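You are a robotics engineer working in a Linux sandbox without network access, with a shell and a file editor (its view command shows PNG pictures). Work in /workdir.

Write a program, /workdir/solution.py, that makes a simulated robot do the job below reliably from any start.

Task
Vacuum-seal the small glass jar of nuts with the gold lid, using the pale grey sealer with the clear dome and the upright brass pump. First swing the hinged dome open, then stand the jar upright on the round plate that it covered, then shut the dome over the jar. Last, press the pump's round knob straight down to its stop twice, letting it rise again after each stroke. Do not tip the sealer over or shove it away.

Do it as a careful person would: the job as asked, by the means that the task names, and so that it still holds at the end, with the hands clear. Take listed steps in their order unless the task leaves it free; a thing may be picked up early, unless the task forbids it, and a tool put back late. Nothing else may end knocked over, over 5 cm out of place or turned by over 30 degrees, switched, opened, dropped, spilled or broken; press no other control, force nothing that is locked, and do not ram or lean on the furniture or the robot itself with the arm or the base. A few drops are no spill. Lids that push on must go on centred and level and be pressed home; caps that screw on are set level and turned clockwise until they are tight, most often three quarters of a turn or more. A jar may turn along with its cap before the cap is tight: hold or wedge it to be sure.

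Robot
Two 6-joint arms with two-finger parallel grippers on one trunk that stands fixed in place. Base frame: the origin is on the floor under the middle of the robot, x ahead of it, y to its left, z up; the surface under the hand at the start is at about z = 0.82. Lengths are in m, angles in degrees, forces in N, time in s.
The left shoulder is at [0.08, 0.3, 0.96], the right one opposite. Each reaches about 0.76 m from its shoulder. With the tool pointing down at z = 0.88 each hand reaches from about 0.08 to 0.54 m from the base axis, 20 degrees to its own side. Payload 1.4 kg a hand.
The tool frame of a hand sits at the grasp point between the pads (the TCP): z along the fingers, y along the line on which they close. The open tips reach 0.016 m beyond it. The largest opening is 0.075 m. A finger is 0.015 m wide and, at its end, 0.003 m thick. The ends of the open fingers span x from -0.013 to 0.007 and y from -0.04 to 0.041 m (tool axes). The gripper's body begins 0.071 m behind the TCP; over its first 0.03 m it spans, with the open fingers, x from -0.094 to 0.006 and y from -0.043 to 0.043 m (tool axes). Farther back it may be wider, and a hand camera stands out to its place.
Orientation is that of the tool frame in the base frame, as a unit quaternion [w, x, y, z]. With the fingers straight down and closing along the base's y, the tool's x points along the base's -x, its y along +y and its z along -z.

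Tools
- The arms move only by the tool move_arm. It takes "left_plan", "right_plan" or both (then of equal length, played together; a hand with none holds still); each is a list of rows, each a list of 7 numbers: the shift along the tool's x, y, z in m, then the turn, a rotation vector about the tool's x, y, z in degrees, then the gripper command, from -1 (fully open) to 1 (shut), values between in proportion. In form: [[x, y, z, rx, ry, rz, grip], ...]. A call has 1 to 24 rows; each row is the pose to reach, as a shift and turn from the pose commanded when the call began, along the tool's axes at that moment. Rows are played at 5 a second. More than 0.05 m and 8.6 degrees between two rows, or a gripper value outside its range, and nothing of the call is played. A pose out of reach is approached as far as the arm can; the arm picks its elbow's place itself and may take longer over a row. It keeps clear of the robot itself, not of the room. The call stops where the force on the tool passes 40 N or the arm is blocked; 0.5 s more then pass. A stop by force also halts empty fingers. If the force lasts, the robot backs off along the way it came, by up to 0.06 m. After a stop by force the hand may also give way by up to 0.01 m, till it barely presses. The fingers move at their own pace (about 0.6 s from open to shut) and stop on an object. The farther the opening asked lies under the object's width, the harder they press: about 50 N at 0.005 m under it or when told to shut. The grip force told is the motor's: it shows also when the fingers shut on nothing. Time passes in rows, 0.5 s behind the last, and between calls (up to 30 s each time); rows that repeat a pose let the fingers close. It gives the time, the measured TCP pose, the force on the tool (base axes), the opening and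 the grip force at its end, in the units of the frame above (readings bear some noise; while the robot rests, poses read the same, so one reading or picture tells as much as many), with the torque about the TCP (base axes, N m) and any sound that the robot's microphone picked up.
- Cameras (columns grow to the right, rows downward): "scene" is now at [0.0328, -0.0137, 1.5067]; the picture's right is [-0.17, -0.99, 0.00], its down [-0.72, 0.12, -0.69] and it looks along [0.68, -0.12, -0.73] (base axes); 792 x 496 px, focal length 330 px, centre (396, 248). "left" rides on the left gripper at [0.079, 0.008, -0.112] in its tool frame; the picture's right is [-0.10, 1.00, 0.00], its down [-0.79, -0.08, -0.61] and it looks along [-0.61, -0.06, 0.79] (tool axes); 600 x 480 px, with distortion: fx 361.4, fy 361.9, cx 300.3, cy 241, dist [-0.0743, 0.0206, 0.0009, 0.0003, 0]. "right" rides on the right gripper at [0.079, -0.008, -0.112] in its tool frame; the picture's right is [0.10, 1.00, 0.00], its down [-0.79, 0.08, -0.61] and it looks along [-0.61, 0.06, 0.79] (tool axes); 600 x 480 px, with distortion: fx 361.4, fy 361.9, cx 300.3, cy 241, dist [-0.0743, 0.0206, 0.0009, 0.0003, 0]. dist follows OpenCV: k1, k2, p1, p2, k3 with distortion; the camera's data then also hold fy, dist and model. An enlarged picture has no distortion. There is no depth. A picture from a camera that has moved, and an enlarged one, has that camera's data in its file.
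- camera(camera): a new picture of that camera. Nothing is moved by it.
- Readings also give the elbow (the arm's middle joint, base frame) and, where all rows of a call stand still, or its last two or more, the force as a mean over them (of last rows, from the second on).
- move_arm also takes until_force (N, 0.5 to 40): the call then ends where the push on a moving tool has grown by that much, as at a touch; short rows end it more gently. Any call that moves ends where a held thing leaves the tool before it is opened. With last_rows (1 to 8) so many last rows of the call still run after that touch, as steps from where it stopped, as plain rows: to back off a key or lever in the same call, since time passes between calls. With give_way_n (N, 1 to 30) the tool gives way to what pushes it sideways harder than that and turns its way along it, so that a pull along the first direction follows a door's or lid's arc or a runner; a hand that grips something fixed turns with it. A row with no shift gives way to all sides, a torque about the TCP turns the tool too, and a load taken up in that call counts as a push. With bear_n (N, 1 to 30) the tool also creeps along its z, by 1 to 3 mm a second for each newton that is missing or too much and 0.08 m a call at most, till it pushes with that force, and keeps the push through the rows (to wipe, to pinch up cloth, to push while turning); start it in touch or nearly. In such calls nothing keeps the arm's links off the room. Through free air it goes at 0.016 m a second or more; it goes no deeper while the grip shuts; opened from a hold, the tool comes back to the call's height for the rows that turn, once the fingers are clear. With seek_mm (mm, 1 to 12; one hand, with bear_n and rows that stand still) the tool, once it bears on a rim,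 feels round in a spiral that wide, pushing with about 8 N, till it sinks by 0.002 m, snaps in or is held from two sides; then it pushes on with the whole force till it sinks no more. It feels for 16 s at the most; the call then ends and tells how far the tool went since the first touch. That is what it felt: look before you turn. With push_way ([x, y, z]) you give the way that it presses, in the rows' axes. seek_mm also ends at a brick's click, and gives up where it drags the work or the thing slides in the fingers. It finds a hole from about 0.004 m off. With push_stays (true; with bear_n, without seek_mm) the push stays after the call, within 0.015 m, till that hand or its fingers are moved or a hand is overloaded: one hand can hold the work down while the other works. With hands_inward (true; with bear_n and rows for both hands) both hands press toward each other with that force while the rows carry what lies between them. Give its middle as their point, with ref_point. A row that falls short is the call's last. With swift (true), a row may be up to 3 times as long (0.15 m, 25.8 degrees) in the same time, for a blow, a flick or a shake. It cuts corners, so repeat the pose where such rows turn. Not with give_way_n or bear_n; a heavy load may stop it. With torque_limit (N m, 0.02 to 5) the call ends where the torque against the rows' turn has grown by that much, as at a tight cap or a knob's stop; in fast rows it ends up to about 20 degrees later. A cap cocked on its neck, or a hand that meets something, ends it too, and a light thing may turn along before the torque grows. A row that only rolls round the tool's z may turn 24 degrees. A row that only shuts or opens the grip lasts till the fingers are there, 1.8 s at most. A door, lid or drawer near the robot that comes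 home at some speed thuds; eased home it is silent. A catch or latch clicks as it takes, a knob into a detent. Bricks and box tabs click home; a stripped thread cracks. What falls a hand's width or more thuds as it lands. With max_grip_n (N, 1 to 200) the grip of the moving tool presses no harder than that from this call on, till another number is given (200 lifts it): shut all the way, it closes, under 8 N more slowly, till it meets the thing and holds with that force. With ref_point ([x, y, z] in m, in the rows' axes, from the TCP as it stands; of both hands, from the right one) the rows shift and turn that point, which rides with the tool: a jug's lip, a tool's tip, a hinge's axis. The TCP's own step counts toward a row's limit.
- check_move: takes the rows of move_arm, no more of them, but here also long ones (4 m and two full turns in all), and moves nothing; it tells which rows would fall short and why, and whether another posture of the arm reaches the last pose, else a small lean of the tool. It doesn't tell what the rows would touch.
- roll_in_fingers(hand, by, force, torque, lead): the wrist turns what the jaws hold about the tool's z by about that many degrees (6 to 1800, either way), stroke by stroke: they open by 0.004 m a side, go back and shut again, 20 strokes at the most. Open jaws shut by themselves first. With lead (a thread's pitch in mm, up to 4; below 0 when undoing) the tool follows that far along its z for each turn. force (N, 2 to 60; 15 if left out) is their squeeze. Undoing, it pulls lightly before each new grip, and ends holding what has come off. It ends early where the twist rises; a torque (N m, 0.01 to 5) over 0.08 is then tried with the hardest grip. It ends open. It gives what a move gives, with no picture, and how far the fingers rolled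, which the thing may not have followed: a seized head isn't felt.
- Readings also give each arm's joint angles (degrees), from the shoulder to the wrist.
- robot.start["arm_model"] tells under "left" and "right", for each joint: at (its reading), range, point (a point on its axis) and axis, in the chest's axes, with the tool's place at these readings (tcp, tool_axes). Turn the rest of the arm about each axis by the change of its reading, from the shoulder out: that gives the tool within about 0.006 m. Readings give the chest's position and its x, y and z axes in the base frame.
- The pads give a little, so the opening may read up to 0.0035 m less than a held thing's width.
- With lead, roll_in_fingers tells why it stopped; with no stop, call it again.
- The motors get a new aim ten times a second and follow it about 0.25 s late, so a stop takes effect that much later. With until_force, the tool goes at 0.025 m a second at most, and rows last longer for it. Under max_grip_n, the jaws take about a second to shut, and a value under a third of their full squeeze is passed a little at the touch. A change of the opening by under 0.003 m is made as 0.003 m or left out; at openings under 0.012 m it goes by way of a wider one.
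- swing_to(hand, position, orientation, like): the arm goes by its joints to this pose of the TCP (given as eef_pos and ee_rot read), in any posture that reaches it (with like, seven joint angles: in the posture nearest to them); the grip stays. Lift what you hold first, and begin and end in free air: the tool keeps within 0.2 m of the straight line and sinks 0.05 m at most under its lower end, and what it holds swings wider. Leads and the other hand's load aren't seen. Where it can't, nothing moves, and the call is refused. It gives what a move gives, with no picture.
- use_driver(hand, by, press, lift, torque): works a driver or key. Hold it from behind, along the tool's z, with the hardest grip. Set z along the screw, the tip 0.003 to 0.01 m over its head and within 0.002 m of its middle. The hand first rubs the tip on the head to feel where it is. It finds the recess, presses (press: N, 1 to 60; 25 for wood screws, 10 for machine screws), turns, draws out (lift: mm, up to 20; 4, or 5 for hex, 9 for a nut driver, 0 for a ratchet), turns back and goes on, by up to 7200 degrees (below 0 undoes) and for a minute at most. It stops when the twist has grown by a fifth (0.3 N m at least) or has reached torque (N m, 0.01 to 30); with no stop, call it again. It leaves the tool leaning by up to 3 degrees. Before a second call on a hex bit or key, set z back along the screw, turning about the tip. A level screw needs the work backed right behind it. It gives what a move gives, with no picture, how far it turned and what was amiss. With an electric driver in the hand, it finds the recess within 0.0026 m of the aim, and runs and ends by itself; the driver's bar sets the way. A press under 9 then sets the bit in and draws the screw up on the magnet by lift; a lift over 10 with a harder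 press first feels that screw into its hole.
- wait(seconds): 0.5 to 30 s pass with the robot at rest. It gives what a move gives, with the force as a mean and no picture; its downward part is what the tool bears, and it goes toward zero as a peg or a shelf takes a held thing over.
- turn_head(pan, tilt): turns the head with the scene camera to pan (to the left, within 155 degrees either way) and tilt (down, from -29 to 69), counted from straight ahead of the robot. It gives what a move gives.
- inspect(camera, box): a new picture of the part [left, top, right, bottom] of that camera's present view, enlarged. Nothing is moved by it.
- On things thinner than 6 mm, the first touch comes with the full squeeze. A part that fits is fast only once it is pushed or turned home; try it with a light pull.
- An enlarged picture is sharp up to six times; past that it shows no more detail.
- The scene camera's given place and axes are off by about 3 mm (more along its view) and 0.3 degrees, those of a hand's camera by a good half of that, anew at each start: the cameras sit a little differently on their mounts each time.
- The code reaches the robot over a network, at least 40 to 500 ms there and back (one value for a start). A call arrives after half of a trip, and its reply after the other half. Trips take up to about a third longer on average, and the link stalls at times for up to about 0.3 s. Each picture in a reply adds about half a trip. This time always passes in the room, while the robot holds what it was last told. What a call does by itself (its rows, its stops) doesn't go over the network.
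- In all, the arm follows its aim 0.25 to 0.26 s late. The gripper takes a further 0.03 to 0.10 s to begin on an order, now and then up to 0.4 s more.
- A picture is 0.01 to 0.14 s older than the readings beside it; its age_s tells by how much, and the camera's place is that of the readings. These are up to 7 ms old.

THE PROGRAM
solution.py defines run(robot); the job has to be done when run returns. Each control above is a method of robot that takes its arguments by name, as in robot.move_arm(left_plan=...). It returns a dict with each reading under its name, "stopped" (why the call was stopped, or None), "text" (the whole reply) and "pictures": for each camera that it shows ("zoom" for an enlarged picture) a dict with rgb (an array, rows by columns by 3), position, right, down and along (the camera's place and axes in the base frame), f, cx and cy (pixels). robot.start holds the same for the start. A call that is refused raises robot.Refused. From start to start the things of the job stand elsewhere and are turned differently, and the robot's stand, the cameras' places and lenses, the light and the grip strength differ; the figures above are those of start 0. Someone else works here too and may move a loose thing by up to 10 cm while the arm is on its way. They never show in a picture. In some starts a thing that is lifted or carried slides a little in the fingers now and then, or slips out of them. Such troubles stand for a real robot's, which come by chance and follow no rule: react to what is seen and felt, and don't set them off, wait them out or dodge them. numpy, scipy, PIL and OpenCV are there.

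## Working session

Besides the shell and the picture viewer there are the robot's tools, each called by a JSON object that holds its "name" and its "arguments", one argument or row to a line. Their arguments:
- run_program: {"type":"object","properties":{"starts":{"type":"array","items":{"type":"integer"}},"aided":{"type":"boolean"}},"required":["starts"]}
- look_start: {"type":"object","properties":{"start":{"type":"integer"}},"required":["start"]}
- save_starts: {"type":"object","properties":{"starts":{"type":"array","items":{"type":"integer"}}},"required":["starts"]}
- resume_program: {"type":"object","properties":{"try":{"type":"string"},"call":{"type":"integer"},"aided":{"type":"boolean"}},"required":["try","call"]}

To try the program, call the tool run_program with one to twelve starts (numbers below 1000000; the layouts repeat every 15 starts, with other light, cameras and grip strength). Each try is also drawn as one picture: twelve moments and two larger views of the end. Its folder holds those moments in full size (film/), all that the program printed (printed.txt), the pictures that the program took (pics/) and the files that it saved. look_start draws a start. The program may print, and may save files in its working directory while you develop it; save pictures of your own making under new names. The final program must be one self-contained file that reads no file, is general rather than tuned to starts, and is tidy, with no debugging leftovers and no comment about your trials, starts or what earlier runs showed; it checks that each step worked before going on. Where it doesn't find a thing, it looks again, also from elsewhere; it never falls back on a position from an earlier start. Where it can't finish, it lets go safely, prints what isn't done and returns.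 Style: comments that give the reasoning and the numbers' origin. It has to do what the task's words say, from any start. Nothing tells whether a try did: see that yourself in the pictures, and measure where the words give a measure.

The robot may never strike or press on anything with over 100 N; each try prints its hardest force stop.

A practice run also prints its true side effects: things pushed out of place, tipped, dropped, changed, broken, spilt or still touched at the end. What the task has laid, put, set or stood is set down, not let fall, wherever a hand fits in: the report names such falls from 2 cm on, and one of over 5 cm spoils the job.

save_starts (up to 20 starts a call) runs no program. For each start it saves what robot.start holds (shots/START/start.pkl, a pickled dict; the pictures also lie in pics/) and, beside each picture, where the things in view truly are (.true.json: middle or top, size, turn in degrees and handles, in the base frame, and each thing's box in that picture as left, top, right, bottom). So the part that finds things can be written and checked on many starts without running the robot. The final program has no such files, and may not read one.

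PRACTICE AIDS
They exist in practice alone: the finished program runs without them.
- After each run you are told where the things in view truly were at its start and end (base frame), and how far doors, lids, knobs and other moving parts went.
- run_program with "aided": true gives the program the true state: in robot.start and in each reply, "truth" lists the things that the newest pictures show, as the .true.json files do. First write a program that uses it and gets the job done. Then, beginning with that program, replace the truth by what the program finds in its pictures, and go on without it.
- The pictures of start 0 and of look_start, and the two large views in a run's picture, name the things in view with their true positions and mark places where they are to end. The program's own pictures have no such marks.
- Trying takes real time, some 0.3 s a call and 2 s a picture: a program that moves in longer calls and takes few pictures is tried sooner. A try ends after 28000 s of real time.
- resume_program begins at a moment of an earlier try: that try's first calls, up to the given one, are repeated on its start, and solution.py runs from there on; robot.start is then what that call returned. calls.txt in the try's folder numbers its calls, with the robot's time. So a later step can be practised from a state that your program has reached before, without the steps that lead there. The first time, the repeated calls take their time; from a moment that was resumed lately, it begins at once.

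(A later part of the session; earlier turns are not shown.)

View /workdir/tmp/m1.png

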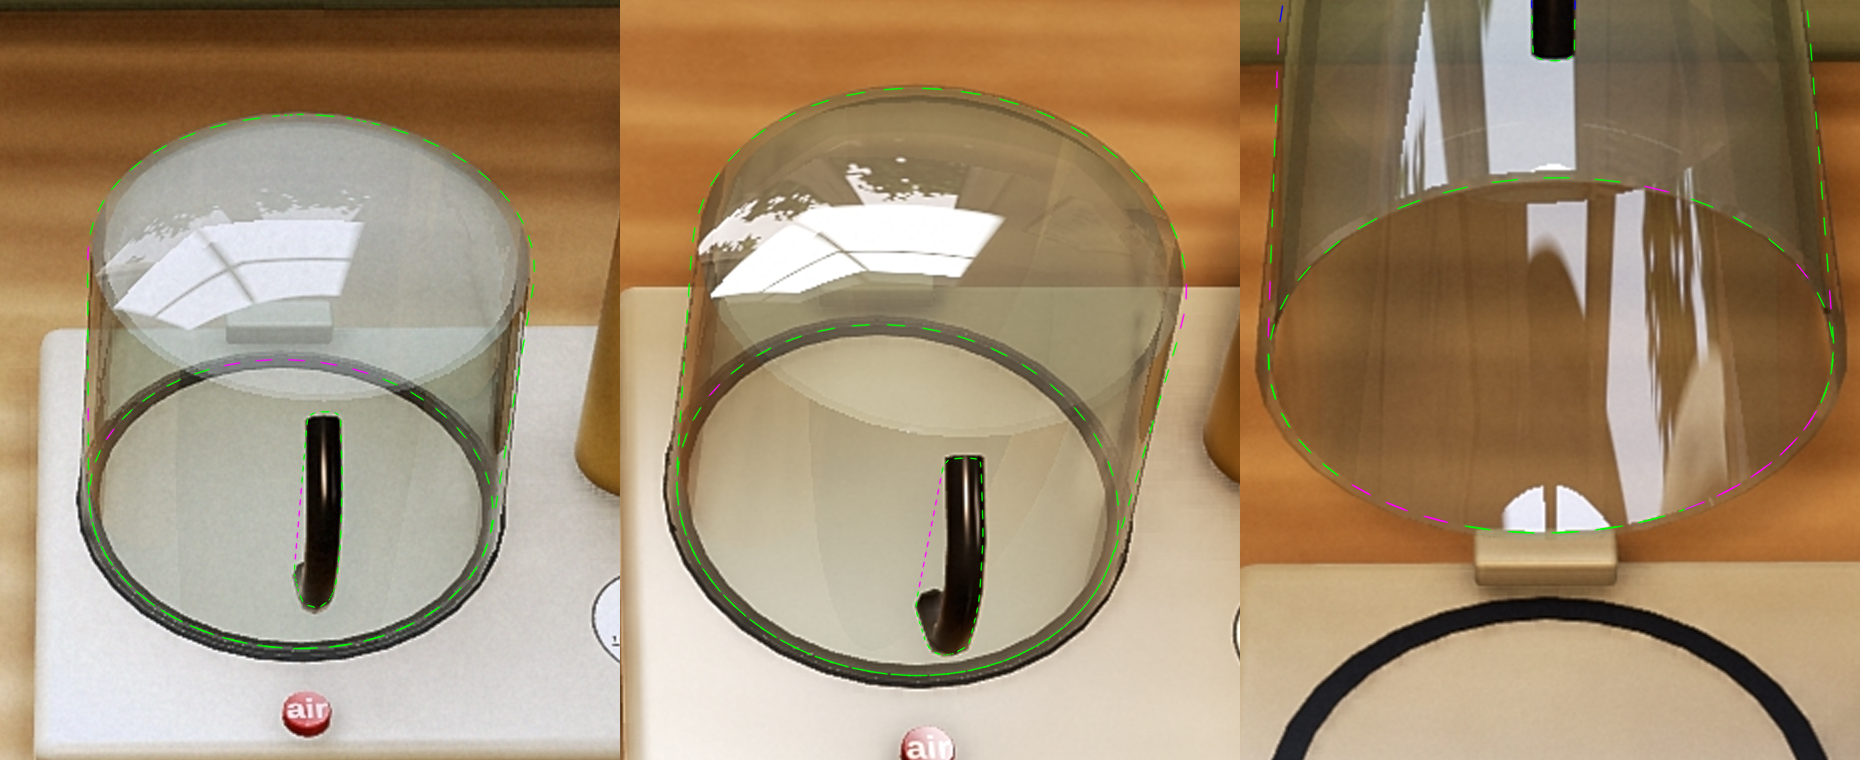

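```bash
cd /workdir; ls; ls src dev runs; wc -l src/*.py dev/*.py; cat src/a_head.py src/b_geom.py
```

```text
dev
pics
runs
shots
show.py
solution.py
src
start0
tmp
dev:
S.py
bundle.py
data.py
draw.py
e2.py
e3.py
e4.py
e5.py
e6.py
e7.py
hv.py
kin.py
lay.py
lib.py
mont.py
t1.py
t2.py
t3.py
v1.py
v2.py
v3.py
v4.py
v5.py
v6.py
vis.py

runs:
002_start0
003_start0
004_start0
005_start0
006_start0
007_start0
008_start1
008_start11
008_start14
008_start3
008_start4
008_start6

src:
a_head.py
b_geom.py
c_see.py
   24 src/a_head.py
   43 src/b_geom.py
  280 src/c_see.py
    2 dev/S.py
   83 dev/bundle.py
   27 dev/data.py
   24 dev/draw.py
   23 dev/e2.py
   41 dev/e3.py
   61 dev/e4.py
   26 dev/e5.py
   34 dev/e6.py
   37 dev/e7.py
   13 dev/hv.py
   38 dev/kin.py
   25 dev/lay.py
   93 dev/lib.py
   12 dev/mont.py
   22 dev/t1.py
   11 dev/t2.py
   16 dev/t3.py
   21 dev/v1.py
   15 dev/v2.py
   34 dev/v3.py
   19 dev/v4.py
   17 dev/v5.py
   22 dev/v6.py
   17 dev/vis.py
 1080 total
import itertools

import cv2
import numpy as np
from scipy.spatial.transform import Rotation

TABLE = 0.82
BASE_TOP = TABLE + 0.030
GASKET = (0.0677, 0.076)
BUTTON = (-0.100, 0.0), [(0.008, 0.0), (0.008, 0.005)]
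GAUGE = (-0.060, -0.125), 0.025
PUMP_AT = (0.020, -0.125)
BARREL = [(0.0217, 0.0), (0.0217, 0.1095)]
ROD_RADIUS = 0.0048
KNOB = [(0.012, 0.186), (0.0224, 0.192), (0.0224, 0.195), (0.015, 0.206)]
HINGE = np.array([0.088, 0.0, 0.012])
HANDLE = [(-0.072, 0.040), (-0.090, 0.050), (-0.100, 0.066), (-0.100, 0.084), (-0.090, 0.100), (-0.072, 0.110)]
DOME = [(0.072, 0.002), (0.072, 0.112), (0.040, 0.138)]
HANDLE_RADIUS = 0.005
JAR_BODY = [(0.030, 0.0), (0.036, 0.0055), (0.036, 0.0565), (0.0275, 0.072)]
JAR_COLLAR = (0.0305, 0.0735)
LID = [(0.030, 0.078), (0.030, 0.093)]
FINGER = np.array([(-0.060, 0.0, -0.062), (-0.047, 0.0, -0.045), (-0.002, 0.0, 0.015), (0.007, 0.0015, 0.016),
                   (0.007, 0.003, 0.016), (0.007, 0.008, -0.012), (0.007, 0.025, -0.052), (0.007, 0.026, -0.070)])


# ---------------------------------------------------------------- frames

def turn(vector):
    """Rotation matrix of a rotation vector in radians."""
    return Rotation.from_rotvec(vector).as_matrix()


def turn_between(a, b):
    """Rotation vector (base axes, radians) that takes the axes a to the axes b."""
    return Rotation.from_matrix(b @ a.T).as_rotvec()


def frame(position=(0, 0, 0), axes=np.eye(3)):
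    """A pose as a 4 x 4 matrix."""
    pose = np.eye(4)
    pose[:3, :3], pose[:3, 3] = axes, position
    return pose


def apply(pose, points):
    return np.asarray(points, float) @ pose[:3, :3].T + pose[:3, 3]


def about(point, vector):
    """The motion that turns by a rotation vector about a point."""
    axes = turn(vector)
    return frame(point - axes @ point, axes)


def tool_pose(position, yaw, pitch):
    """The tool with level jaws, its fingers pointing to yaw and pitch degrees below the horizon."""
    level = np.array([[0, 0, 1], [0, 1, 0], [-1, 0, 0]])
    return frame(position, Rotation.from_euler("ZY", [yaw, pitch], degrees=True).as_matrix() @ level)


def up(height):
    return np.array([0.0, 0.0, height])


def unit(vectors):
    return vectors / np.linalg.norm(vectors, axis=-1, keepdims=True)
```

```bash
cd /workdir; cat src/c_see.py
```

```text
# ---------------------------------------------------------------- outlines
# An outline is an array of short straight strokes, one a row: both ends (3 + 3 numbers) and
# the stroke's shade. Shade 1 says that the picture is darker on the stroke's left, as seen by
# the camera, -1 that it is brighter there, 0 that either may be.

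def strokes(line, shade=0, length=0.008):
    """Cuts a polyline into strokes of about equal length."""
    line = np.asarray(line, float)
    run = np.r_[0, np.cumsum(np.linalg.norm(np.diff(line, axis=0), axis=1))]
    marks = np.linspace(0, run[-1], max(1, round(run[-1] / length)) + 1)
    ends = np.column_stack([np.interp(marks, run, column) for column in line.T])
    return np.column_stack([ends[:-1], ends[1:], np.full(len(ends) - 1, shade)])


def circle(centre, radius, height, start=0.0, span=2 * np.pi):
    """A level circle or arc, anticlockwise from above, so with its inside on the left."""
    angles = start + np.linspace(0, span, 73)
    return np.column_stack([centre[0] + radius * np.cos(angles), centre[1] + radius * np.sin(angles),
                            np.full(len(angles), height)])


def near_arc(eye, centre, radius, height):
    """The part of a rim round an upright cylinder that faces the eye."""
    way = eye[:2] - centre
    half = np.arccos(min(1.0, radius / np.linalg.norm(way)))
    return circle(centre, radius, height, np.arctan2(way[1], way[0]) - half, 2 * half)


def turned(centre, profile):
    """Points on an upright turned body, given by (radius, height) pairs."""
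    return np.vstack([circle(centre, radius, height)[:-1] for radius, height in profile])


def silhouette(eye, points):
    """The closed line round a convex body as the eye sees it, with the body on its left."""
    along = unit(points.mean(axis=0) - eye)
    right = unit(np.cross(along, up(1)))
    seen = (points - eye) @ np.column_stack([right, np.cross(right, along), along])
    hull = cv2.convexHull(np.float32(1000 * seen[:, :2] / seen[:, 2:]), returnPoints=False)[:, 0]
    return points[np.r_[hull, hull[0]]]


def bar(eye, line, radius, shade=0, length=0.008):
    """Both edges of a round bar that runs along a polyline."""
    line = np.asarray(line, float)
    side = np.cross(np.gradient(line, axis=0), eye - line)
    side *= radius / np.linalg.norm(side, axis=1, keepdims=True)
    return np.vstack([strokes(line + side, shade, length), strokes((line - side)[::-1], shade, length)])


def dome_swing(angle):
    """Takes points of the shut dome to where they are when it is open by angle degrees."""
    return about(HINGE, [0, np.radians(angle), 0])


def handle_outline(eye, angle):
    line = np.array([(x, 0, z) for x, z in HANDLE])
    outward = unit(np.cross([0, 1, 0], np.gradient(line, axis=0)))
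    skin = np.vstack([line + HANDLE_RADIUS * (np.cos(a) * outward + [0, np.sin(a), 0]) for a in np.arange(12) * np.pi / 6])
    return strokes(silhouette(eye, apply(dome_swing(angle), skin)), 1, 0.005)


def dome_outline(eye, angle):
    """The dome's glass and its handle."""
    swing = dome_swing(angle)
    return np.vstack([strokes(silhouette(eye, apply(swing, turned((0, 0), DOME))), length=0.012),
                      strokes(apply(swing, circle((0, 0), *DOME[0])), length=0.012), handle_outline(eye, angle)])


def knob_outline(eye):
    rod = [(*PUMP_AT, BARREL[-1][1] + 0.01), (*PUMP_AT, KNOB[0][1] - 0.015)]
    return np.vstack([strokes(silhouette(eye, turned(PUMP_AT, KNOB)), length=0.005), bar(eye, rod, ROD_RADIUS)])


def base_outline(eye):
    """What is fixed on the sealer's base: gasket, vent button, gauge and the pump's barrel."""
    return np.vstack([strokes(circle((0, 0), GASKET[0], 0.001), -1, 0.012),
                      strokes(circle((0, 0), GASKET[1], 0.001), 1, 0.012),
                      strokes(silhouette(eye, turned(*BUTTON)), 1, 0.004),
                      strokes(circle(*GAUGE, 0.001)),
                      strokes(silhouette(eye, turned(PUMP_AT, BARREL)))])


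def sealer_outline(eye):
    return np.vstack([base_outline(eye), knob_outline(eye)])


def lid_outline(eye):
    (radius, low), (_, high) = LID
    parts = [strokes(silhouette(eye, turned((0, 0), LID)), length=0.005)]
    if eye[2] > high + 0.02:
        parts.append(strokes(near_arc(eye, (0, 0), radius, high), length=0.005))
    return np.vstack(parts)


def glass_outline(eye):
    glass = strokes(silhouette(eye, turned((0, 0), JAR_BODY)))
    middles = (glass[:, :3] + glass[:, 3:6]) / 2
    # Left out: the neck, and what lies behind the lid.
    sight = middles[:, None] + np.linspace(0, 0.1, 21)[:, None] * unit(eye - middles)[:, None]
    behind = (np.hypot(sight[..., 0], sight[..., 1]) < LID[0][0] + 0.001) & (abs(sight[..., 2] - 0.083) < 0.012)
    return glass[~behind.any(axis=1)]


def jar_outline(eye):
    return np.vstack([lid_outline(eye), glass_outline(eye), strokes(near_arc(eye, (0, 0), *JAR_COLLAR))])


def finger_edges(opening):
    """The two fingers' silhouettes as a hand's camera sees them, in the tool's frame."""
    one = FINGER + [0, opening / 2, 0]
    return one[::-1], one * [1, -1, 1]


# ---------------------------------------------------------------- seeing

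class View:
    """One picture and its camera. Its edges are matched with the outlines of known things."""

    def __init__(self, picture):
        self.eye = np.array(picture["position"], float)
        self.axes = np.array([picture[name] for name in ("right", "down", "along")], float)
        self.focal = np.array([picture["f"], picture.get("fy", picture["f"])])
        self.middle = np.array([picture["cx"], picture["cy"]]) - 0.5
        self.lens = picture.get("dist", np.zeros(5))
        self.size = np.array(picture["rgb"].shape[1::-1])
        self.rgb = np.float32(picture["rgb"]) / 255
        # The root evens out the contrast of edges in light and in shade.
        self.tone = cv2.GaussianBlur(np.sqrt(self.rgb + 0.02), (0, 0), 0.7)
        self.free = np.ones(self.rgb.shape[:2], np.float32)

    def project(self, points):
        seen = (np.asarray(points, float) - self.eye) @ self.axes.T
        x, y = np.moveaxis(np.clip(seen[..., :2] / np.maximum(seen[..., 2:], 0.01), -2, 2), -1, 0)
        k1, k2, p1, p2, k3 = self.lens
        r = x * x + y * y
        gain = 1 + r * (k1 + r * (k2 + r * k3))
        bent = [x * gain + 2 * p1 * x * y + p2 * (r + 2 * x * x), y * gain + 2 * p2 * x * y + p1 * (r + 2 * y * y)]
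        return self.middle + self.focal * np.stack(bent, axis=-1)

    def sample(self, image, pixels):
        flat = np.float32(pixels).reshape(len(pixels), -1, 2)
        values = cv2.remap(image, flat, None, cv2.INTER_LINEAR)
        return values.reshape(pixels.shape[:-1] + image.shape[2:])

    def hide(self, corners):
        """Leaves out the part of the picture within a polygon given in the base frame."""
        polygon = [np.int32(np.round(self.project(corners)))]
        cv2.fillPoly(self.free, polygon, 0)
        cv2.polylines(self.free, polygon, True, 0, 7)

    def lay(self, outline, pose):
        """The strokes of a thing at a pose: their ends in the thing's frame and in the picture,
        their normals (to the left) and their shades."""
        rows = outline(apply(np.linalg.inv(pose), self.eye))
        ends = rows[:, :6].reshape(-1, 2, 3)
        pixels = self.project(apply(pose, ends))
        way = pixels[:, 1] - pixels[:, 0]
        normals = way[:, ::-1] * [1, -1] / (np.linalg.norm(way, axis=1, keepdims=True) + 1e-9)
        return ends, pixels, normals, rows[:, 6]

    def edges(self, pixels, normals, shades, reach):
        """Looks up to reach pixels to both sides of each stroke for an edge that runs like it.
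        Gives the edge's offset, its clearness from 0 to 1 and whether the stroke is in view."""
        offsets = np.arange(-reach - 1, reach + 1.01, 0.5)
        along = np.linspace(0.05, 0.95, 8)[:, None]
        spots = pixels[:, None, 0] * (1 - along) + pixels[:, None, 1] * along
        grid = spots[:, :, None] + offsets[:, None] * normals[:, None, None]
        in_view = self.sample(self.free, spots).min(axis=1) > 0.5
        tone = self.sample(self.tone, grid)
        steps = tone[:, :, 2:] - tone[:, :, :-2]
        step = steps.mean(axis=1)
        # A true edge steps alike all along the stroke; grain and clutter scatter.
        strength = np.linalg.norm(step, axis=2)
        scatter = np.linalg.norm(steps.std(axis=1), axis=2)
        strength *= (shades[:, None] * step.sum(axis=2) <= 0) & (self.sample(self.free, grid).min(axis=1)[:, 1:-1] > 0.5)
        peak = (strength[:, 1:-1] >= strength[:, :-2]) & (strength[:, 1:-1] > strength[:, 2:])
        clear = (strength ** 2 / (strength ** 2 + scatter ** 2 + EDGE_STEP ** 2))[:, 1:-1] * peak
        offsets = offsets[2:-2]
        best = np.argmax(clear * strength[:, 1:-1] ** 0.25 * np.exp(-(offsets / reach) ** 2), axis=1)
        rows = np.arange(len(best))
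        before, at, after = (strength[rows, best + i] for i in range(3))
        fine = np.clip(0.25 * (after - before) / np.maximum(2 * at - before - after, 1e-9), -0.25, 0.25)
        return offsets[best] + fine, clear[rows, best] * in_view, in_view

    def support(self, outline, pose, slack=1.5):
        """The share of a thing's outline in view that lies on edges, to within slack pixels."""
        _, pixels, normals, shades = self.lay(outline, pose)
        _, clear, in_view = self.edges(pixels, normals, shades, slack)
        return clear.sum() / max(in_view.sum(), 0.5 * len(clear))

    def fit(self, outline, place, spread, guess=None, reaches=(8, 6, 4, 3, 2, 2)):
        """Moves the numbers that place() turns into a thing's pose till its outline lies on
        edges. They are expected near zero, within spread."""
        spread = np.asarray(spread, float)
        x = np.zeros(len(spread)) if guess is None else np.array(guess, float)
        for reach in reaches:
            ends, pixels, normals, shades = self.lay(outline, place(x))
            offsets, clear, _ = self.edges(pixels, normals, shades, reach)
            slopes = np.column_stack([
                np.sum((self.project(apply(place(x + nudge), ends)) - pixels).mean(axis=1) * normals, axis=1) * 100
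                for nudge in np.diag(spread / 100)])
            change = np.zeros(len(x))
            for _ in range(6):
                weights = clear / (1 + (3 * (slopes @ change - offsets) / reach) ** 2) ** 2
                change = np.linalg.solve((slopes.T * weights) @ slopes + np.eye(len(x)),
                                         (slopes.T * weights) @ offsets - x / spread)
            x = x + change * spread
        return x

    def starts(self, outline, place, spread, guess, count):
        """Likely numbers within three spreads of a guess. The outline is slid over the picture's
        edges, in steps of size and slant that are small enough for the blur of those edges."""
        ends, pixels, normals, _ = self.lay(outline, place(guess))
        slopes = np.stack([(self.project(apply(place(guess + nudge), ends)) - pixels).mean(axis=1) * 100
                           for nudge in np.diag(spread / 100)], axis=-1)
        shifting = slopes.mean(axis=0)
        by_shift = np.linalg.pinv(shifting, 1e-3)
        warping = slopes @ (np.eye(len(spread)) - by_shift @ shifting)
        _, sizes, modes = np.linalg.svd(np.einsum("sp,spn->sn", normals, warping) / np.sqrt(len(slopes)), False)
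        counts = np.minimum(np.round(2.5 * sizes / 2.5), 5).astype(int)
        steps = [np.linspace(-2.5, 2.5, 2 * n + 1) if n else [0.0] for n in counts[:2]]
        span = np.int32(np.clip(3 * np.linalg.norm(shifting, axis=1), 4, 200) / 2)
        field = (edge_field(self.tone, 2.0) * self.free)[::2, ::2]
        field = np.pad(field, ((2 * span[1],) * 2, (2 * span[0],) * 2))
        found = []
        for amounts in itertools.product(*steps):
            warp = np.array(amounts) @ modes[:len(amounts)]
            score = slide(field, (pixels.mean(axis=1) + warping @ warp) / 2 + 2 * span, normals, span)
            for v, u in peaks(score, 3, count):
                change = warp + by_shift @ (2 * (np.array([u, v]) - span) - shifting @ warp)
                found.append((score[v, u] - 0.002 * change @ change, change, 2 * np.array([u, v])))
        found.sort(key=lambda entry: -entry[0])
        best = []
        for entry in found:
            if len(best) < count and sum(np.linalg.norm(entry[2] - other[2]) < 8 for other in best) < 2:
                best.append(entry)
        return [guess + change * spread for _, change, _ in best]

    def find(self, outline, place, spread):
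        """Like fit, but searches all that lies within three spreads. Gives the numbers and their support."""
        spread = np.asarray(spread, float)

        def worth(x):
            return self.support(outline, place(x)) - 0.002 * np.sum((x / spread) ** 2)

        best = np.zeros(len(spread))
        # The second round makes up for the perspective that a long slide leaves out.
        for share, count in ((1.0, 8), (0.5, 3)):
            fits = [self.fit(outline, place, spread, x) for x in self.starts(outline, place, share * spread, best, count)]
            best = max(fits + [best], key=worth)
        return best, self.support(outline, place(best))


def slide(field, spots, normals, span):
    """How well spots with these normals lie on the edges of a field, for each shift within span."""
    wide, high = span
    score = np.zeros((2 * high + 1, 2 * wide + 1), np.complex64)
    for (u, v), (nu, nv) in zip(np.int32(np.round(spots)), normals):
        if wide <= u < field.shape[1] - wide and high <= v < field.shape[0] - high:
            score += field[v - high:v + high + 1, u - wide:u + wide + 1] * np.complex64(nu - 1j * nv) ** 2
    return score.real / len(spots)


def edge_field(tone, blur):
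    """Per pixel a complex number: twice the direction of the edge's normal, and its clearness up to 1."""
    slope = cv2.Sobel(tone, cv2.CV_32F, 1, 0, scale=0.125) + 1j * cv2.Sobel(tone, cv2.CV_32F, 0, 1, scale=0.125)
    field = (slope ** 2).sum(axis=2) / ((abs(slope) ** 2).sum(axis=2) + 0.03 ** 2)
    return cv2.GaussianBlur(field.real, (0, 0), blur) + 1j * cv2.GaussianBlur(field.imag, (0, 0), blur)


def peaks(score, apart, count):
    """Rows and columns of the highest local maxima."""
    tops = np.argwhere(score == cv2.dilate(score, np.ones((2 * apart + 1,) * 2, np.uint8)))
    return tops[np.argsort(-score[tuple(tops.T)])[:count]]


EDGE_STEP = 0.015
```

```bash
cd /workdir; for f in dev/S.py dev/data.py dev/hv.py dev/draw.py dev/kin.py dev/lib.py dev/v3.py; do echo "#### $f"; cat $f; done
```

```text
#### dev/S.py
import glob
for _f in sorted(glob.glob('/workdir/src/[a-z]_*.py')): exec(compile(open(_f).read(),_f,'exec'))
#### dev/data.py
import pickle,glob,numpy as np,json,os
from PIL import Image
from scipy.spatial.transform import Rotation as Rot
np.set_printoptions(precision=4,suppress=True,linewidth=200)
def unquat(q): return Rot.from_quat([q[1],q[2],q[3],q[0]]).as_matrix()
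def run_pics(d):
    """list of (cam, pic, readings, truth) for a try's folder"""
    L=pickle.load(open(d+'/log.pkl','rb')); fs=[f for f in sorted(glob.glob(d+'/pics/*.png'))]
    out=[];T={};R={}
    first=[f for f in fs if os.path.basename(f).startswith('000_')]; rest=[f for f in fs if f not in first]
    for i,(n,k,e) in enumerate(L):
        R={**R,**e}
        for t in e.get('truth',[]): T={**T,t['name']:t}
        for c,p in e['pictures'].items():
            f=d+f'/pics/000_{c}.png' if i==0 else rest.pop(0)
            assert c in f,(c,f)
            p={a:(np.array(b,float) if isinstance(b,(list,tuple)) else b) for a,b in p.items()}
            p['rgb']=np.array(Image.open(f).convert('RGB')); p['file']=f
            out.append((k.get('camera',c) if c=='zoom' else c,p,R,T))
    return out
def shot(s):
    d=pickle.load(open(f'/workdir/shots/{s}/start.pkl','rb')); T={}
    for c in ['scene','left','right']:
        for t in json.load(open(f'/workdir/shots/{s}/pics/000_{c}.true.json'))['things']: T[t['name']]=t
    return d,T
def plate(T): return np.array(T['vacuum bell']['pivot'])+[-0.088,0,-0.012]
def jarfoot(T): return np.r_[T['nut jar']['centre'][:2],T['nut jar']['foot_top_z'][0]]
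#### dev/hv.py
from data import *
from S import *
from draw import *
def read_pose(R,h): return frame(R[h+'_eef_pos'],unquat(R[h+'_ee_rot']))
def handview(p,R,h):
    V=View(p); Tl=read_pose(R,h); w=R[h+'_gripper_width']
    for e in finger_edges(w): V.hide(apply(Tl,e))
    V.hide(apply(Tl,[(0.007,-0.06,-0.062),(0.007,0.06,-0.062),(-0.06,0.06,-0.09),(-0.06,-0.06,-0.09)]))
    return V,Tl
WR=np.array([-0.043,0,-0.13])
def errpose(x): return frame(x[:3])@about(WR,x[3:6])
def handplace(Tl,obj): return lambda x:Tl@np.linalg.inv(Tl@errpose(x))@obj
SP=[.006,.006,.006,.035,.05,.035]
#### dev/draw.py
import cv2,numpy as np
from PIL import Image
def overlay(view,items,scale=2,crop=None,text='',reach=2):
    img=cv2.resize((np.clip(view.rgb,0,1)*255).astype(np.uint8),None,fx=scale,fy=scale,interpolation=cv2.INTER_CUBIC)
    allp=[]
    for outline,pose in items:
        ends,px,n,sh=view.lay(outline,pose)
        off,cl,iv=view.edges(px,n,sh,reach)
        for p,nn,o,c,v in zip(px,n,off,cl,iv):
            col=(0,255,0) if c>0.5 else (255,0,255) if v else (0,0,255)
            q=((p+0.5)*scale-0.5); m=q.mean(0); q=m+(q-m)*0.5
            cv2.line(img,tuple(np.int32(q[0]*16)),tuple(np.int32(q[1]*16)),col,1,cv2.LINE_AA,4)
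        allp.append(px.reshape(-1,2))
    if crop is not None:
        a=np.vstack(allp); a=np.clip(a,0,view.size); c=(a.min(0)+a.max(0))/2*scale
        w,h=crop; x=int(np.clip(c[0]-w/2,0,max(0,img.shape[1]-w))); y=int(np.clip(c[1]-h/2,0,max(0,img.shape[0]-h)))
        img=np.ascontiguousarray(img[y:y+h,x:x+w])
    for i,l in enumerate(text.split('\n')): cv2.putText(img,l,(4,14+15*i),cv2.FONT_HERSHEY_SIMPLEX,0.45,(0,255,255),1,cv2.LINE_AA)
    return img
def sheet(ims,cols,f):
    h=max(i.shape[0] for i in ims);w=max(i.shape[1] for i in ims)
    M=np.zeros((h*((len(ims)+cols-1)//cols),w*cols,3),np.uint8)
    for k,i in enumerate(ims): M[k//cols*h:k//cols*h+i.shape[0],k%cols*w:k%cols*w+i.shape[1]]=i
    Image.fromarray(M).save(f)
#### dev/kin.py
import numpy as np, pickle, json
from scipy.spatial.transform import Rotation as Rot
def rotm(a,t):
    K=np.array([[0,-a[2],a[1]],[a[2],0,-a[0]],[-a[1],a[0],0]])
    return np.eye(3)+np.sin(t)*K+(1-np.cos(t))*K@K
def tool(yaw,pitch,roll=0):
    R0=np.array([[0,0,1],[0,1,0],[-1,0,0]],float)
    return Rot.from_euler('ZYX',[yaw,pitch,roll],degrees=True).as_matrix()@R0
class Kin:
    def __init__(s,start,side):
        m=start['arm_model'][side]; idx=[0,1,3,4,5,6]
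        s.at=np.radians(np.array(m['at'])[idx]); s.rng=np.radians(np.array(m['range'])[idx])
        c=np.array(start['chest position'])
        s.pt=np.array(m['point'])[idx]+c; s.ax=np.array(m['axis'])[idx]; s.ax/=np.linalg.norm(s.ax,axis=1)[:,None]
        s.tcp=np.array(m['tcp'])+c; s.R=Rot.from_matrix(np.array(m['tool_axes']).T).as_matrix()
    def fk(s,q,full=False):
        R=np.eye(3);t=np.zeros(3);P=[];A=[]
        for i in range(6):
            P.append(R@s.pt[i]+t);A.append(R@s.ax[i])
            Ri=rotm(s.ax[i],q[i]-s.at[i]); t=t+R@(s.pt[i]-Ri@s.pt[i]); R=R@Ri
        p=R@s.tcp+t; R=R@s.R
        return (p,R,np.array(P),np.array(A)) if full else (p,R)
    def ik(s,p,R,q=None,n=60):
        q=(s.at if q is None else q).copy()
        for _ in range(n):
            pp,RR,P,A=s.fk(q,True)
            e=np.r_[p-pp,0.2*Rot.from_matrix(R@RR.T).as_rotvec()]
            if np.linalg.norm(e)<1e-4:break
            J=np.vstack([np.cross(A,pp-P).T,0.2*A.T])
            dq=J.T@np.linalg.solve(J@J.T+1e-4*np.eye(6),e)
            dq*=min(1,0.3/np.abs(dq).max())
            q=np.clip(q+dq,s.rng[:,0],s.rng[:,1])
        return q,np.linalg.norm(e)
def load(s):
    d=pickle.load(open(f'/workdir/shots/{s}/start.pkl','rb')); T={}
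    for c in ['scene','left','right']:
        for t in json.load(open(f'/workdir/shots/{s}/pics/000_{c}.true.json'))['things']: T[t['name']]=t
    return d,T
#### dev/lib.py
import numpy as np, pickle
from scipy.spatial.transform import Rotation as Rot
np.set_printoptions(precision=4,suppress=True,linewidth=200)
def rotm(a,t):
    K=np.array([[0,-a[2],a[1]],[a[2],0,-a[0]],[-a[1],a[0],0]])
    return np.eye(3)+np.sin(t)*K+(1-np.cos(t))*K@K
R0=np.array([[0,0,1],[0,1,0],[-1,0,0]],float)
def tool(yaw,pitch,roll=0):
    return Rot.from_euler('ZYX',[yaw,pitch,roll],degrees=True).as_matrix()@R0
def ypr(R): return Rot.from_matrix(R@R0.T).as_euler('ZYX',degrees=True)
def quat(R):
    q=Rot.from_matrix(R).as_quat(); return [float(q[3]),float(q[0]),float(q[1]),float(q[2])]
def unquat(q): return Rot.from_quat([q[1],q[2],q[3],q[0]]).as_matrix()
def proj(p,P):
    d=np.array(P)-p['position']; z=d@p['along']
    return p['cx']+p['f']*(d@p['right'])/z, p['cy']+p['f']*(d@p['down'])/z
class Bot:
    def __init__(s,robot):
        s.robot=robot; s.r=dict(robot.start); s.log=[]; s.truth={}; s.n=0
        s.note('start',{},robot.start)
        s.cmd={h:s.pose(h) for h in('left','right')}; s.grip={'left':-1,'right':-1}
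    def note(s,name,kw,r):
        s.r.update({k:v for k,v in r.items() if k!='pictures'})
        for t in r.get('truth',[]): s.truth[t['name']]=t
        e={k:v for k,v in r.items() if k not in('pictures',)}
        e['pictures']={c:{k:v for k,v in p.items() if k!='rgb'} for c,p in r.get('pictures',{}).items()}
        s.log.append((name,kw,e))
    def call(s,name,**kw):
        r=getattr(s.robot,name)(**kw); s.n+=1; s.note(name,kw,r); return r
    def save(s): pickle.dump(s.log,open('log.pkl','wb'))
    def pose(s,h): return np.array(s.r[h+'_eef_pos']),unquat(s.r[h+'_ee_rot'])
    def status(s,h,tag=''):
        p,R=s.pose(h); c=s.cmd[h]
        extra=[l for l in s.r['text'].split('\n') if not l.startswith(('left_','right_','chest','head','time','left joints','right joints'))]
        tb=s.truth.get('vacuum bell',{}); tp=s.truth.get('vacuum pump',{})
        print(f"#{s.n} {tag} t={s.r['time']} p={p} ypr={ypr(R).round(1)} err={((p-c[0])*1000).round(1)} {np.degrees(Rot.from_matrix(R@c[1].T).as_rotvec()).round(1)} F={s.r[h+'_wrist_force']} T={s.r[h+'_wrist_torque']} w={s.r[h+'_gripper_width']} g={s.r[h+'_finger_force']} dome={tb.get('now')} pump={tp.get('now')} stop={s.r['stopped']} {extra}")
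    def interp(s,a,b,step=0.04,ang=7):
        rv=Rot.from_matrix(b[1]@a[1].T).as_rotvec()
        n=int(max(1,np.ceil(np.linalg.norm(b[0]-a[0])/step),np.ceil(np.degrees(np.linalg.norm(rv))/ang)))
        return [(a[0]+(b[0]-a[0])*i/n,Rot.from_rotvec(rv*i/n).as_matrix()@a[1]) for i in range(1,n+1)]
    def go(s,h,way,grip=None,step=0.04,ang=7,hold=0,tag='',**kw):
        if grip is not None: s.grip[h]=grip
        path=[];a=s.cmd[h]
        for b in way:
            b=(np.array(b[0],float),b[1]); path+=s.interp(a,b,step,ang); a=b
        path+=[path[-1]]*hold
        while path:
            part,path=path[:24],path[24:]
            p0,Rr=s.cmd[h]
            rows=[[*map(float,Rr.T@(p-p0)),*map(float,np.degrees(Rot.from_matrix(Rr.T@R).as_rotvec())),s.grip[h]] for p,R in part]
            r=s.call('move_arm',**{h+'_plan':rows},**kw)
            s.cmd[h]=part[-1]
            s.status(h,tag)
            if r['stopped'] or 'out of reach' in r['text']:
                s.cmd[h]=s.pose(h); break
        return r
    def raise_arms(s):
        for h in('left','right'):
            p,R=s.cmd[h]; y=p[1]
            s.go(h,[(p+[-0.005,0,0.06],R),((min(p[0]-0.02,0.34),y,1.0),R),((0.28,y,1.06),tool(0,60))])
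    def zoom(s,cam,P,size,pic=None):
        pic=pic or s.call('camera',camera=cam)['pictures'][cam]
        u,v=proj(pic,P); H,W=pic['rgb'].shape[:2]; a=size/2; b=a*H/W
        u=np.clip(u,a,W-a); v=np.clip(v,b,H-b)
        return s.call('inspect',camera=cam,box=[int(u-a),int(v-b),int(u+a),int(v+b)])['pictures']['zoom']
class Kin:
    def __init__(s,start,side):
        m=start['arm_model'][side]; idx=[0,1,3,4,5,6]
        s.at=np.radians(np.array(m['at'])[idx]); s.rng=np.radians(np.array(m['range'])[idx])
        c=np.array(start['chest position'])
        s.pt=np.array(m['point'])[idx]+c; s.ax=np.array(m['axis'])[idx]; s.ax/=np.linalg.norm(s.ax,axis=1)[:,None]
        s.tcp=np.array(m['tcp'])+c; s.R=Rot.from_matrix(np.array(m['tool_axes']).T).as_matrix()
    def fk(s,q,full=False):
        R=np.eye(3);t=np.zeros(3);P=[];A=[]
        for i in range(6):
            P.append(R@s.pt[i]+t);A.append(R@s.ax[i])
            Ri=rotm(s.ax[i],q[i]-s.at[i]); t=t+R@(s.pt[i]-Ri@s.pt[i]); R=R@Ri
        p=R@s.tcp+t; R=R@s.R
        return (p,R,np.array(P),np.array(A)) if full else (p,R)
    def ik(s,p,R,q=None,n=60):
        q=(s.at if q is None else q).copy()
        for _ in range(n):
            pp,RR,P,A=s.fk(q,True)
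            e=np.r_[p-pp,0.2*Rot.from_matrix(R@RR.T).as_rotvec()]
            if np.linalg.norm(e)<1e-4:break
            J=np.vstack([np.cross(A,pp-P).T,0.2*A.T])
            dq=J.T@np.linalg.solve(J@J.T+1e-4*np.eye(6),e)
            dq*=min(1,0.3/np.abs(dq).max())
            q=np.clip(q+dq,s.rng[:,0],s.rng[:,1])
        return q,np.linalg.norm(e)

START0={'arm_model': {'left': {'at': [0.33, 7.93, 0.0, 118.27, 53.94, 89.61, -0.21], 'range': [[-148.0, 173.0], [-88.0, 118.0], [0.0, 0.0], [2.0, 175.0], [-88.0, 88.0], [2.0, 178.0], [-118.0, 118.0]], 'point': [[0.06, 0.3, -0.0409], [0.08, 0.2999, 0.0], [0.08, 0.2999, 0.0], [0.1164, 0.2997, 0.2615], [0.3496, 0.2983, 0.1652], [0.3889, 0.2981, 0.0911], [0.3493, 0.2981, 0.0559]], 'axis': [[0.0, 0.0, -1.0], [0.0057, 1.0, 0.0], [0.0, 0.0, 0.0], [0.0057, 1.0, 0.0], [0.0057, 1.0, 0.0], [1.0, -0.0057, -0.0024], [0.0024, 0.0069, 1.0]], 'slides': [False, False, False, False, False, False, False], 'tcp': [0.305, 0.2976, -0.075], 'tool_axes': [[-1.0, 0.0093, 0.0024], [0.0093, 0.9999, -0.0069], [-0.0024, -0.0069, -1.0]]}, 'right': {'at': [0.21, 26.77, 0.0, 93.26, 59.76, 89.64, -0.23], 'range': [[-148.0, 173.0], [-88.0, 118.0], [0.0, 0.0], [2.0, 175.0], [-88.0, 88.0], [2.0, 178.0], [-118.0, 118.0]], 'point': [[0.06, -0.3, -0.0409], [0.08, -0.2999, 0.0], [0.08, -0.2999, 0.0], [0.1989, -0.2995, 0.2357], [0.441, -0.2986, 0.165], [0.4808, -0.2985, 0.0912], [0.4414, -0.2984, 0.0557]], 'axis': [[0.0, 0.0, 1.0], [-0.0037, 1.0, 0.0], [0.0, 0.0, 0.0], [-0.0037, 1.0, 0.0], [-0.0037, 1.0, 0.0], [-1.0, -0.0037, -0.0036], [0.0036, 0.0063, -1.0]], 'slides': [False, False, False, False, False, False, False], 'tcp': [0.3979, -0.2979, -0.0754], 'tool_axes': [[-1.0, -0.0077, -0.0036], [-0.0078, 1.0, 0.0062], [0.0036, 0.0063, -1.0]]}}, 'chest position': [-0.0002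, 0.0002, 0.96]}
KP=np.array([80,80,80,10,10,10.])
#### dev/v3.py
import sys,time; sys.path.insert(0,'dev')
from hv import *
import S
def fo(w):
    def o(eye):
        e=finger_edges(w)
        return np.vstack([strokes(l[a:b],0,0.005) for l in e for a,b in ((0,8),)])
    return o
def sel(w):
    def o(eye):
        r=[]
        for sgn in(1,-1):
            L=(S.FINGER+[0,w/2,0])*[1,sgn,1]
            inner=np.array([L[2]+(L[1]-L[2])*0.7,L[2]])
            r+=[strokes(inner,0,0.005),strokes(L[2:4],0,0.005),strokes(L[3:5],0,0.005),strokes(L[4:6],0,0.005),strokes(L[5:7],0,0.005)]
        return np.vstack(r)
    return o
ims=[];res={'left':[],'right':[]}
for s in (1,3,4,6,11,14):
    P=run_pics(f'runs/008_start{s}')
    for h in('right','left'):
        line=[];cams=[]
        for c,p,R,T in P:
            if c!=h or R[h+'_gripper_width']<0.07: continue
            V=View(p); Tl=read_pose(R,h); o=sel(0.075)
            place=lambda x:Tl@frame(x)
            x,sup=V.find(o,place,[.0015,.0015,.0015])
            cam=apply(np.linalg.inv(Tl),V.eye)
            line.append(f'{((cam-x)*1000).round(1)} {sup:.2f}'); cams.append((cam*1000).round(1))
            _,px,n,sh=V.lay(o,place(x)); off,cl,_=V.edges(px,n,sh,3); res[h].append(np.where(cl>0.5,off,np.nan))
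            if s in(1,4): ims.append(overlay(V,[(o,place(x))],3,(1800,600)))
        print(s,h,*line); print('    given',*cams)
for h in res: print(h,np.nanmedian(res[h],0).round(1))
sheet([ims[1],ims[5],ims[9]],1,'tmp/m1.png')
```

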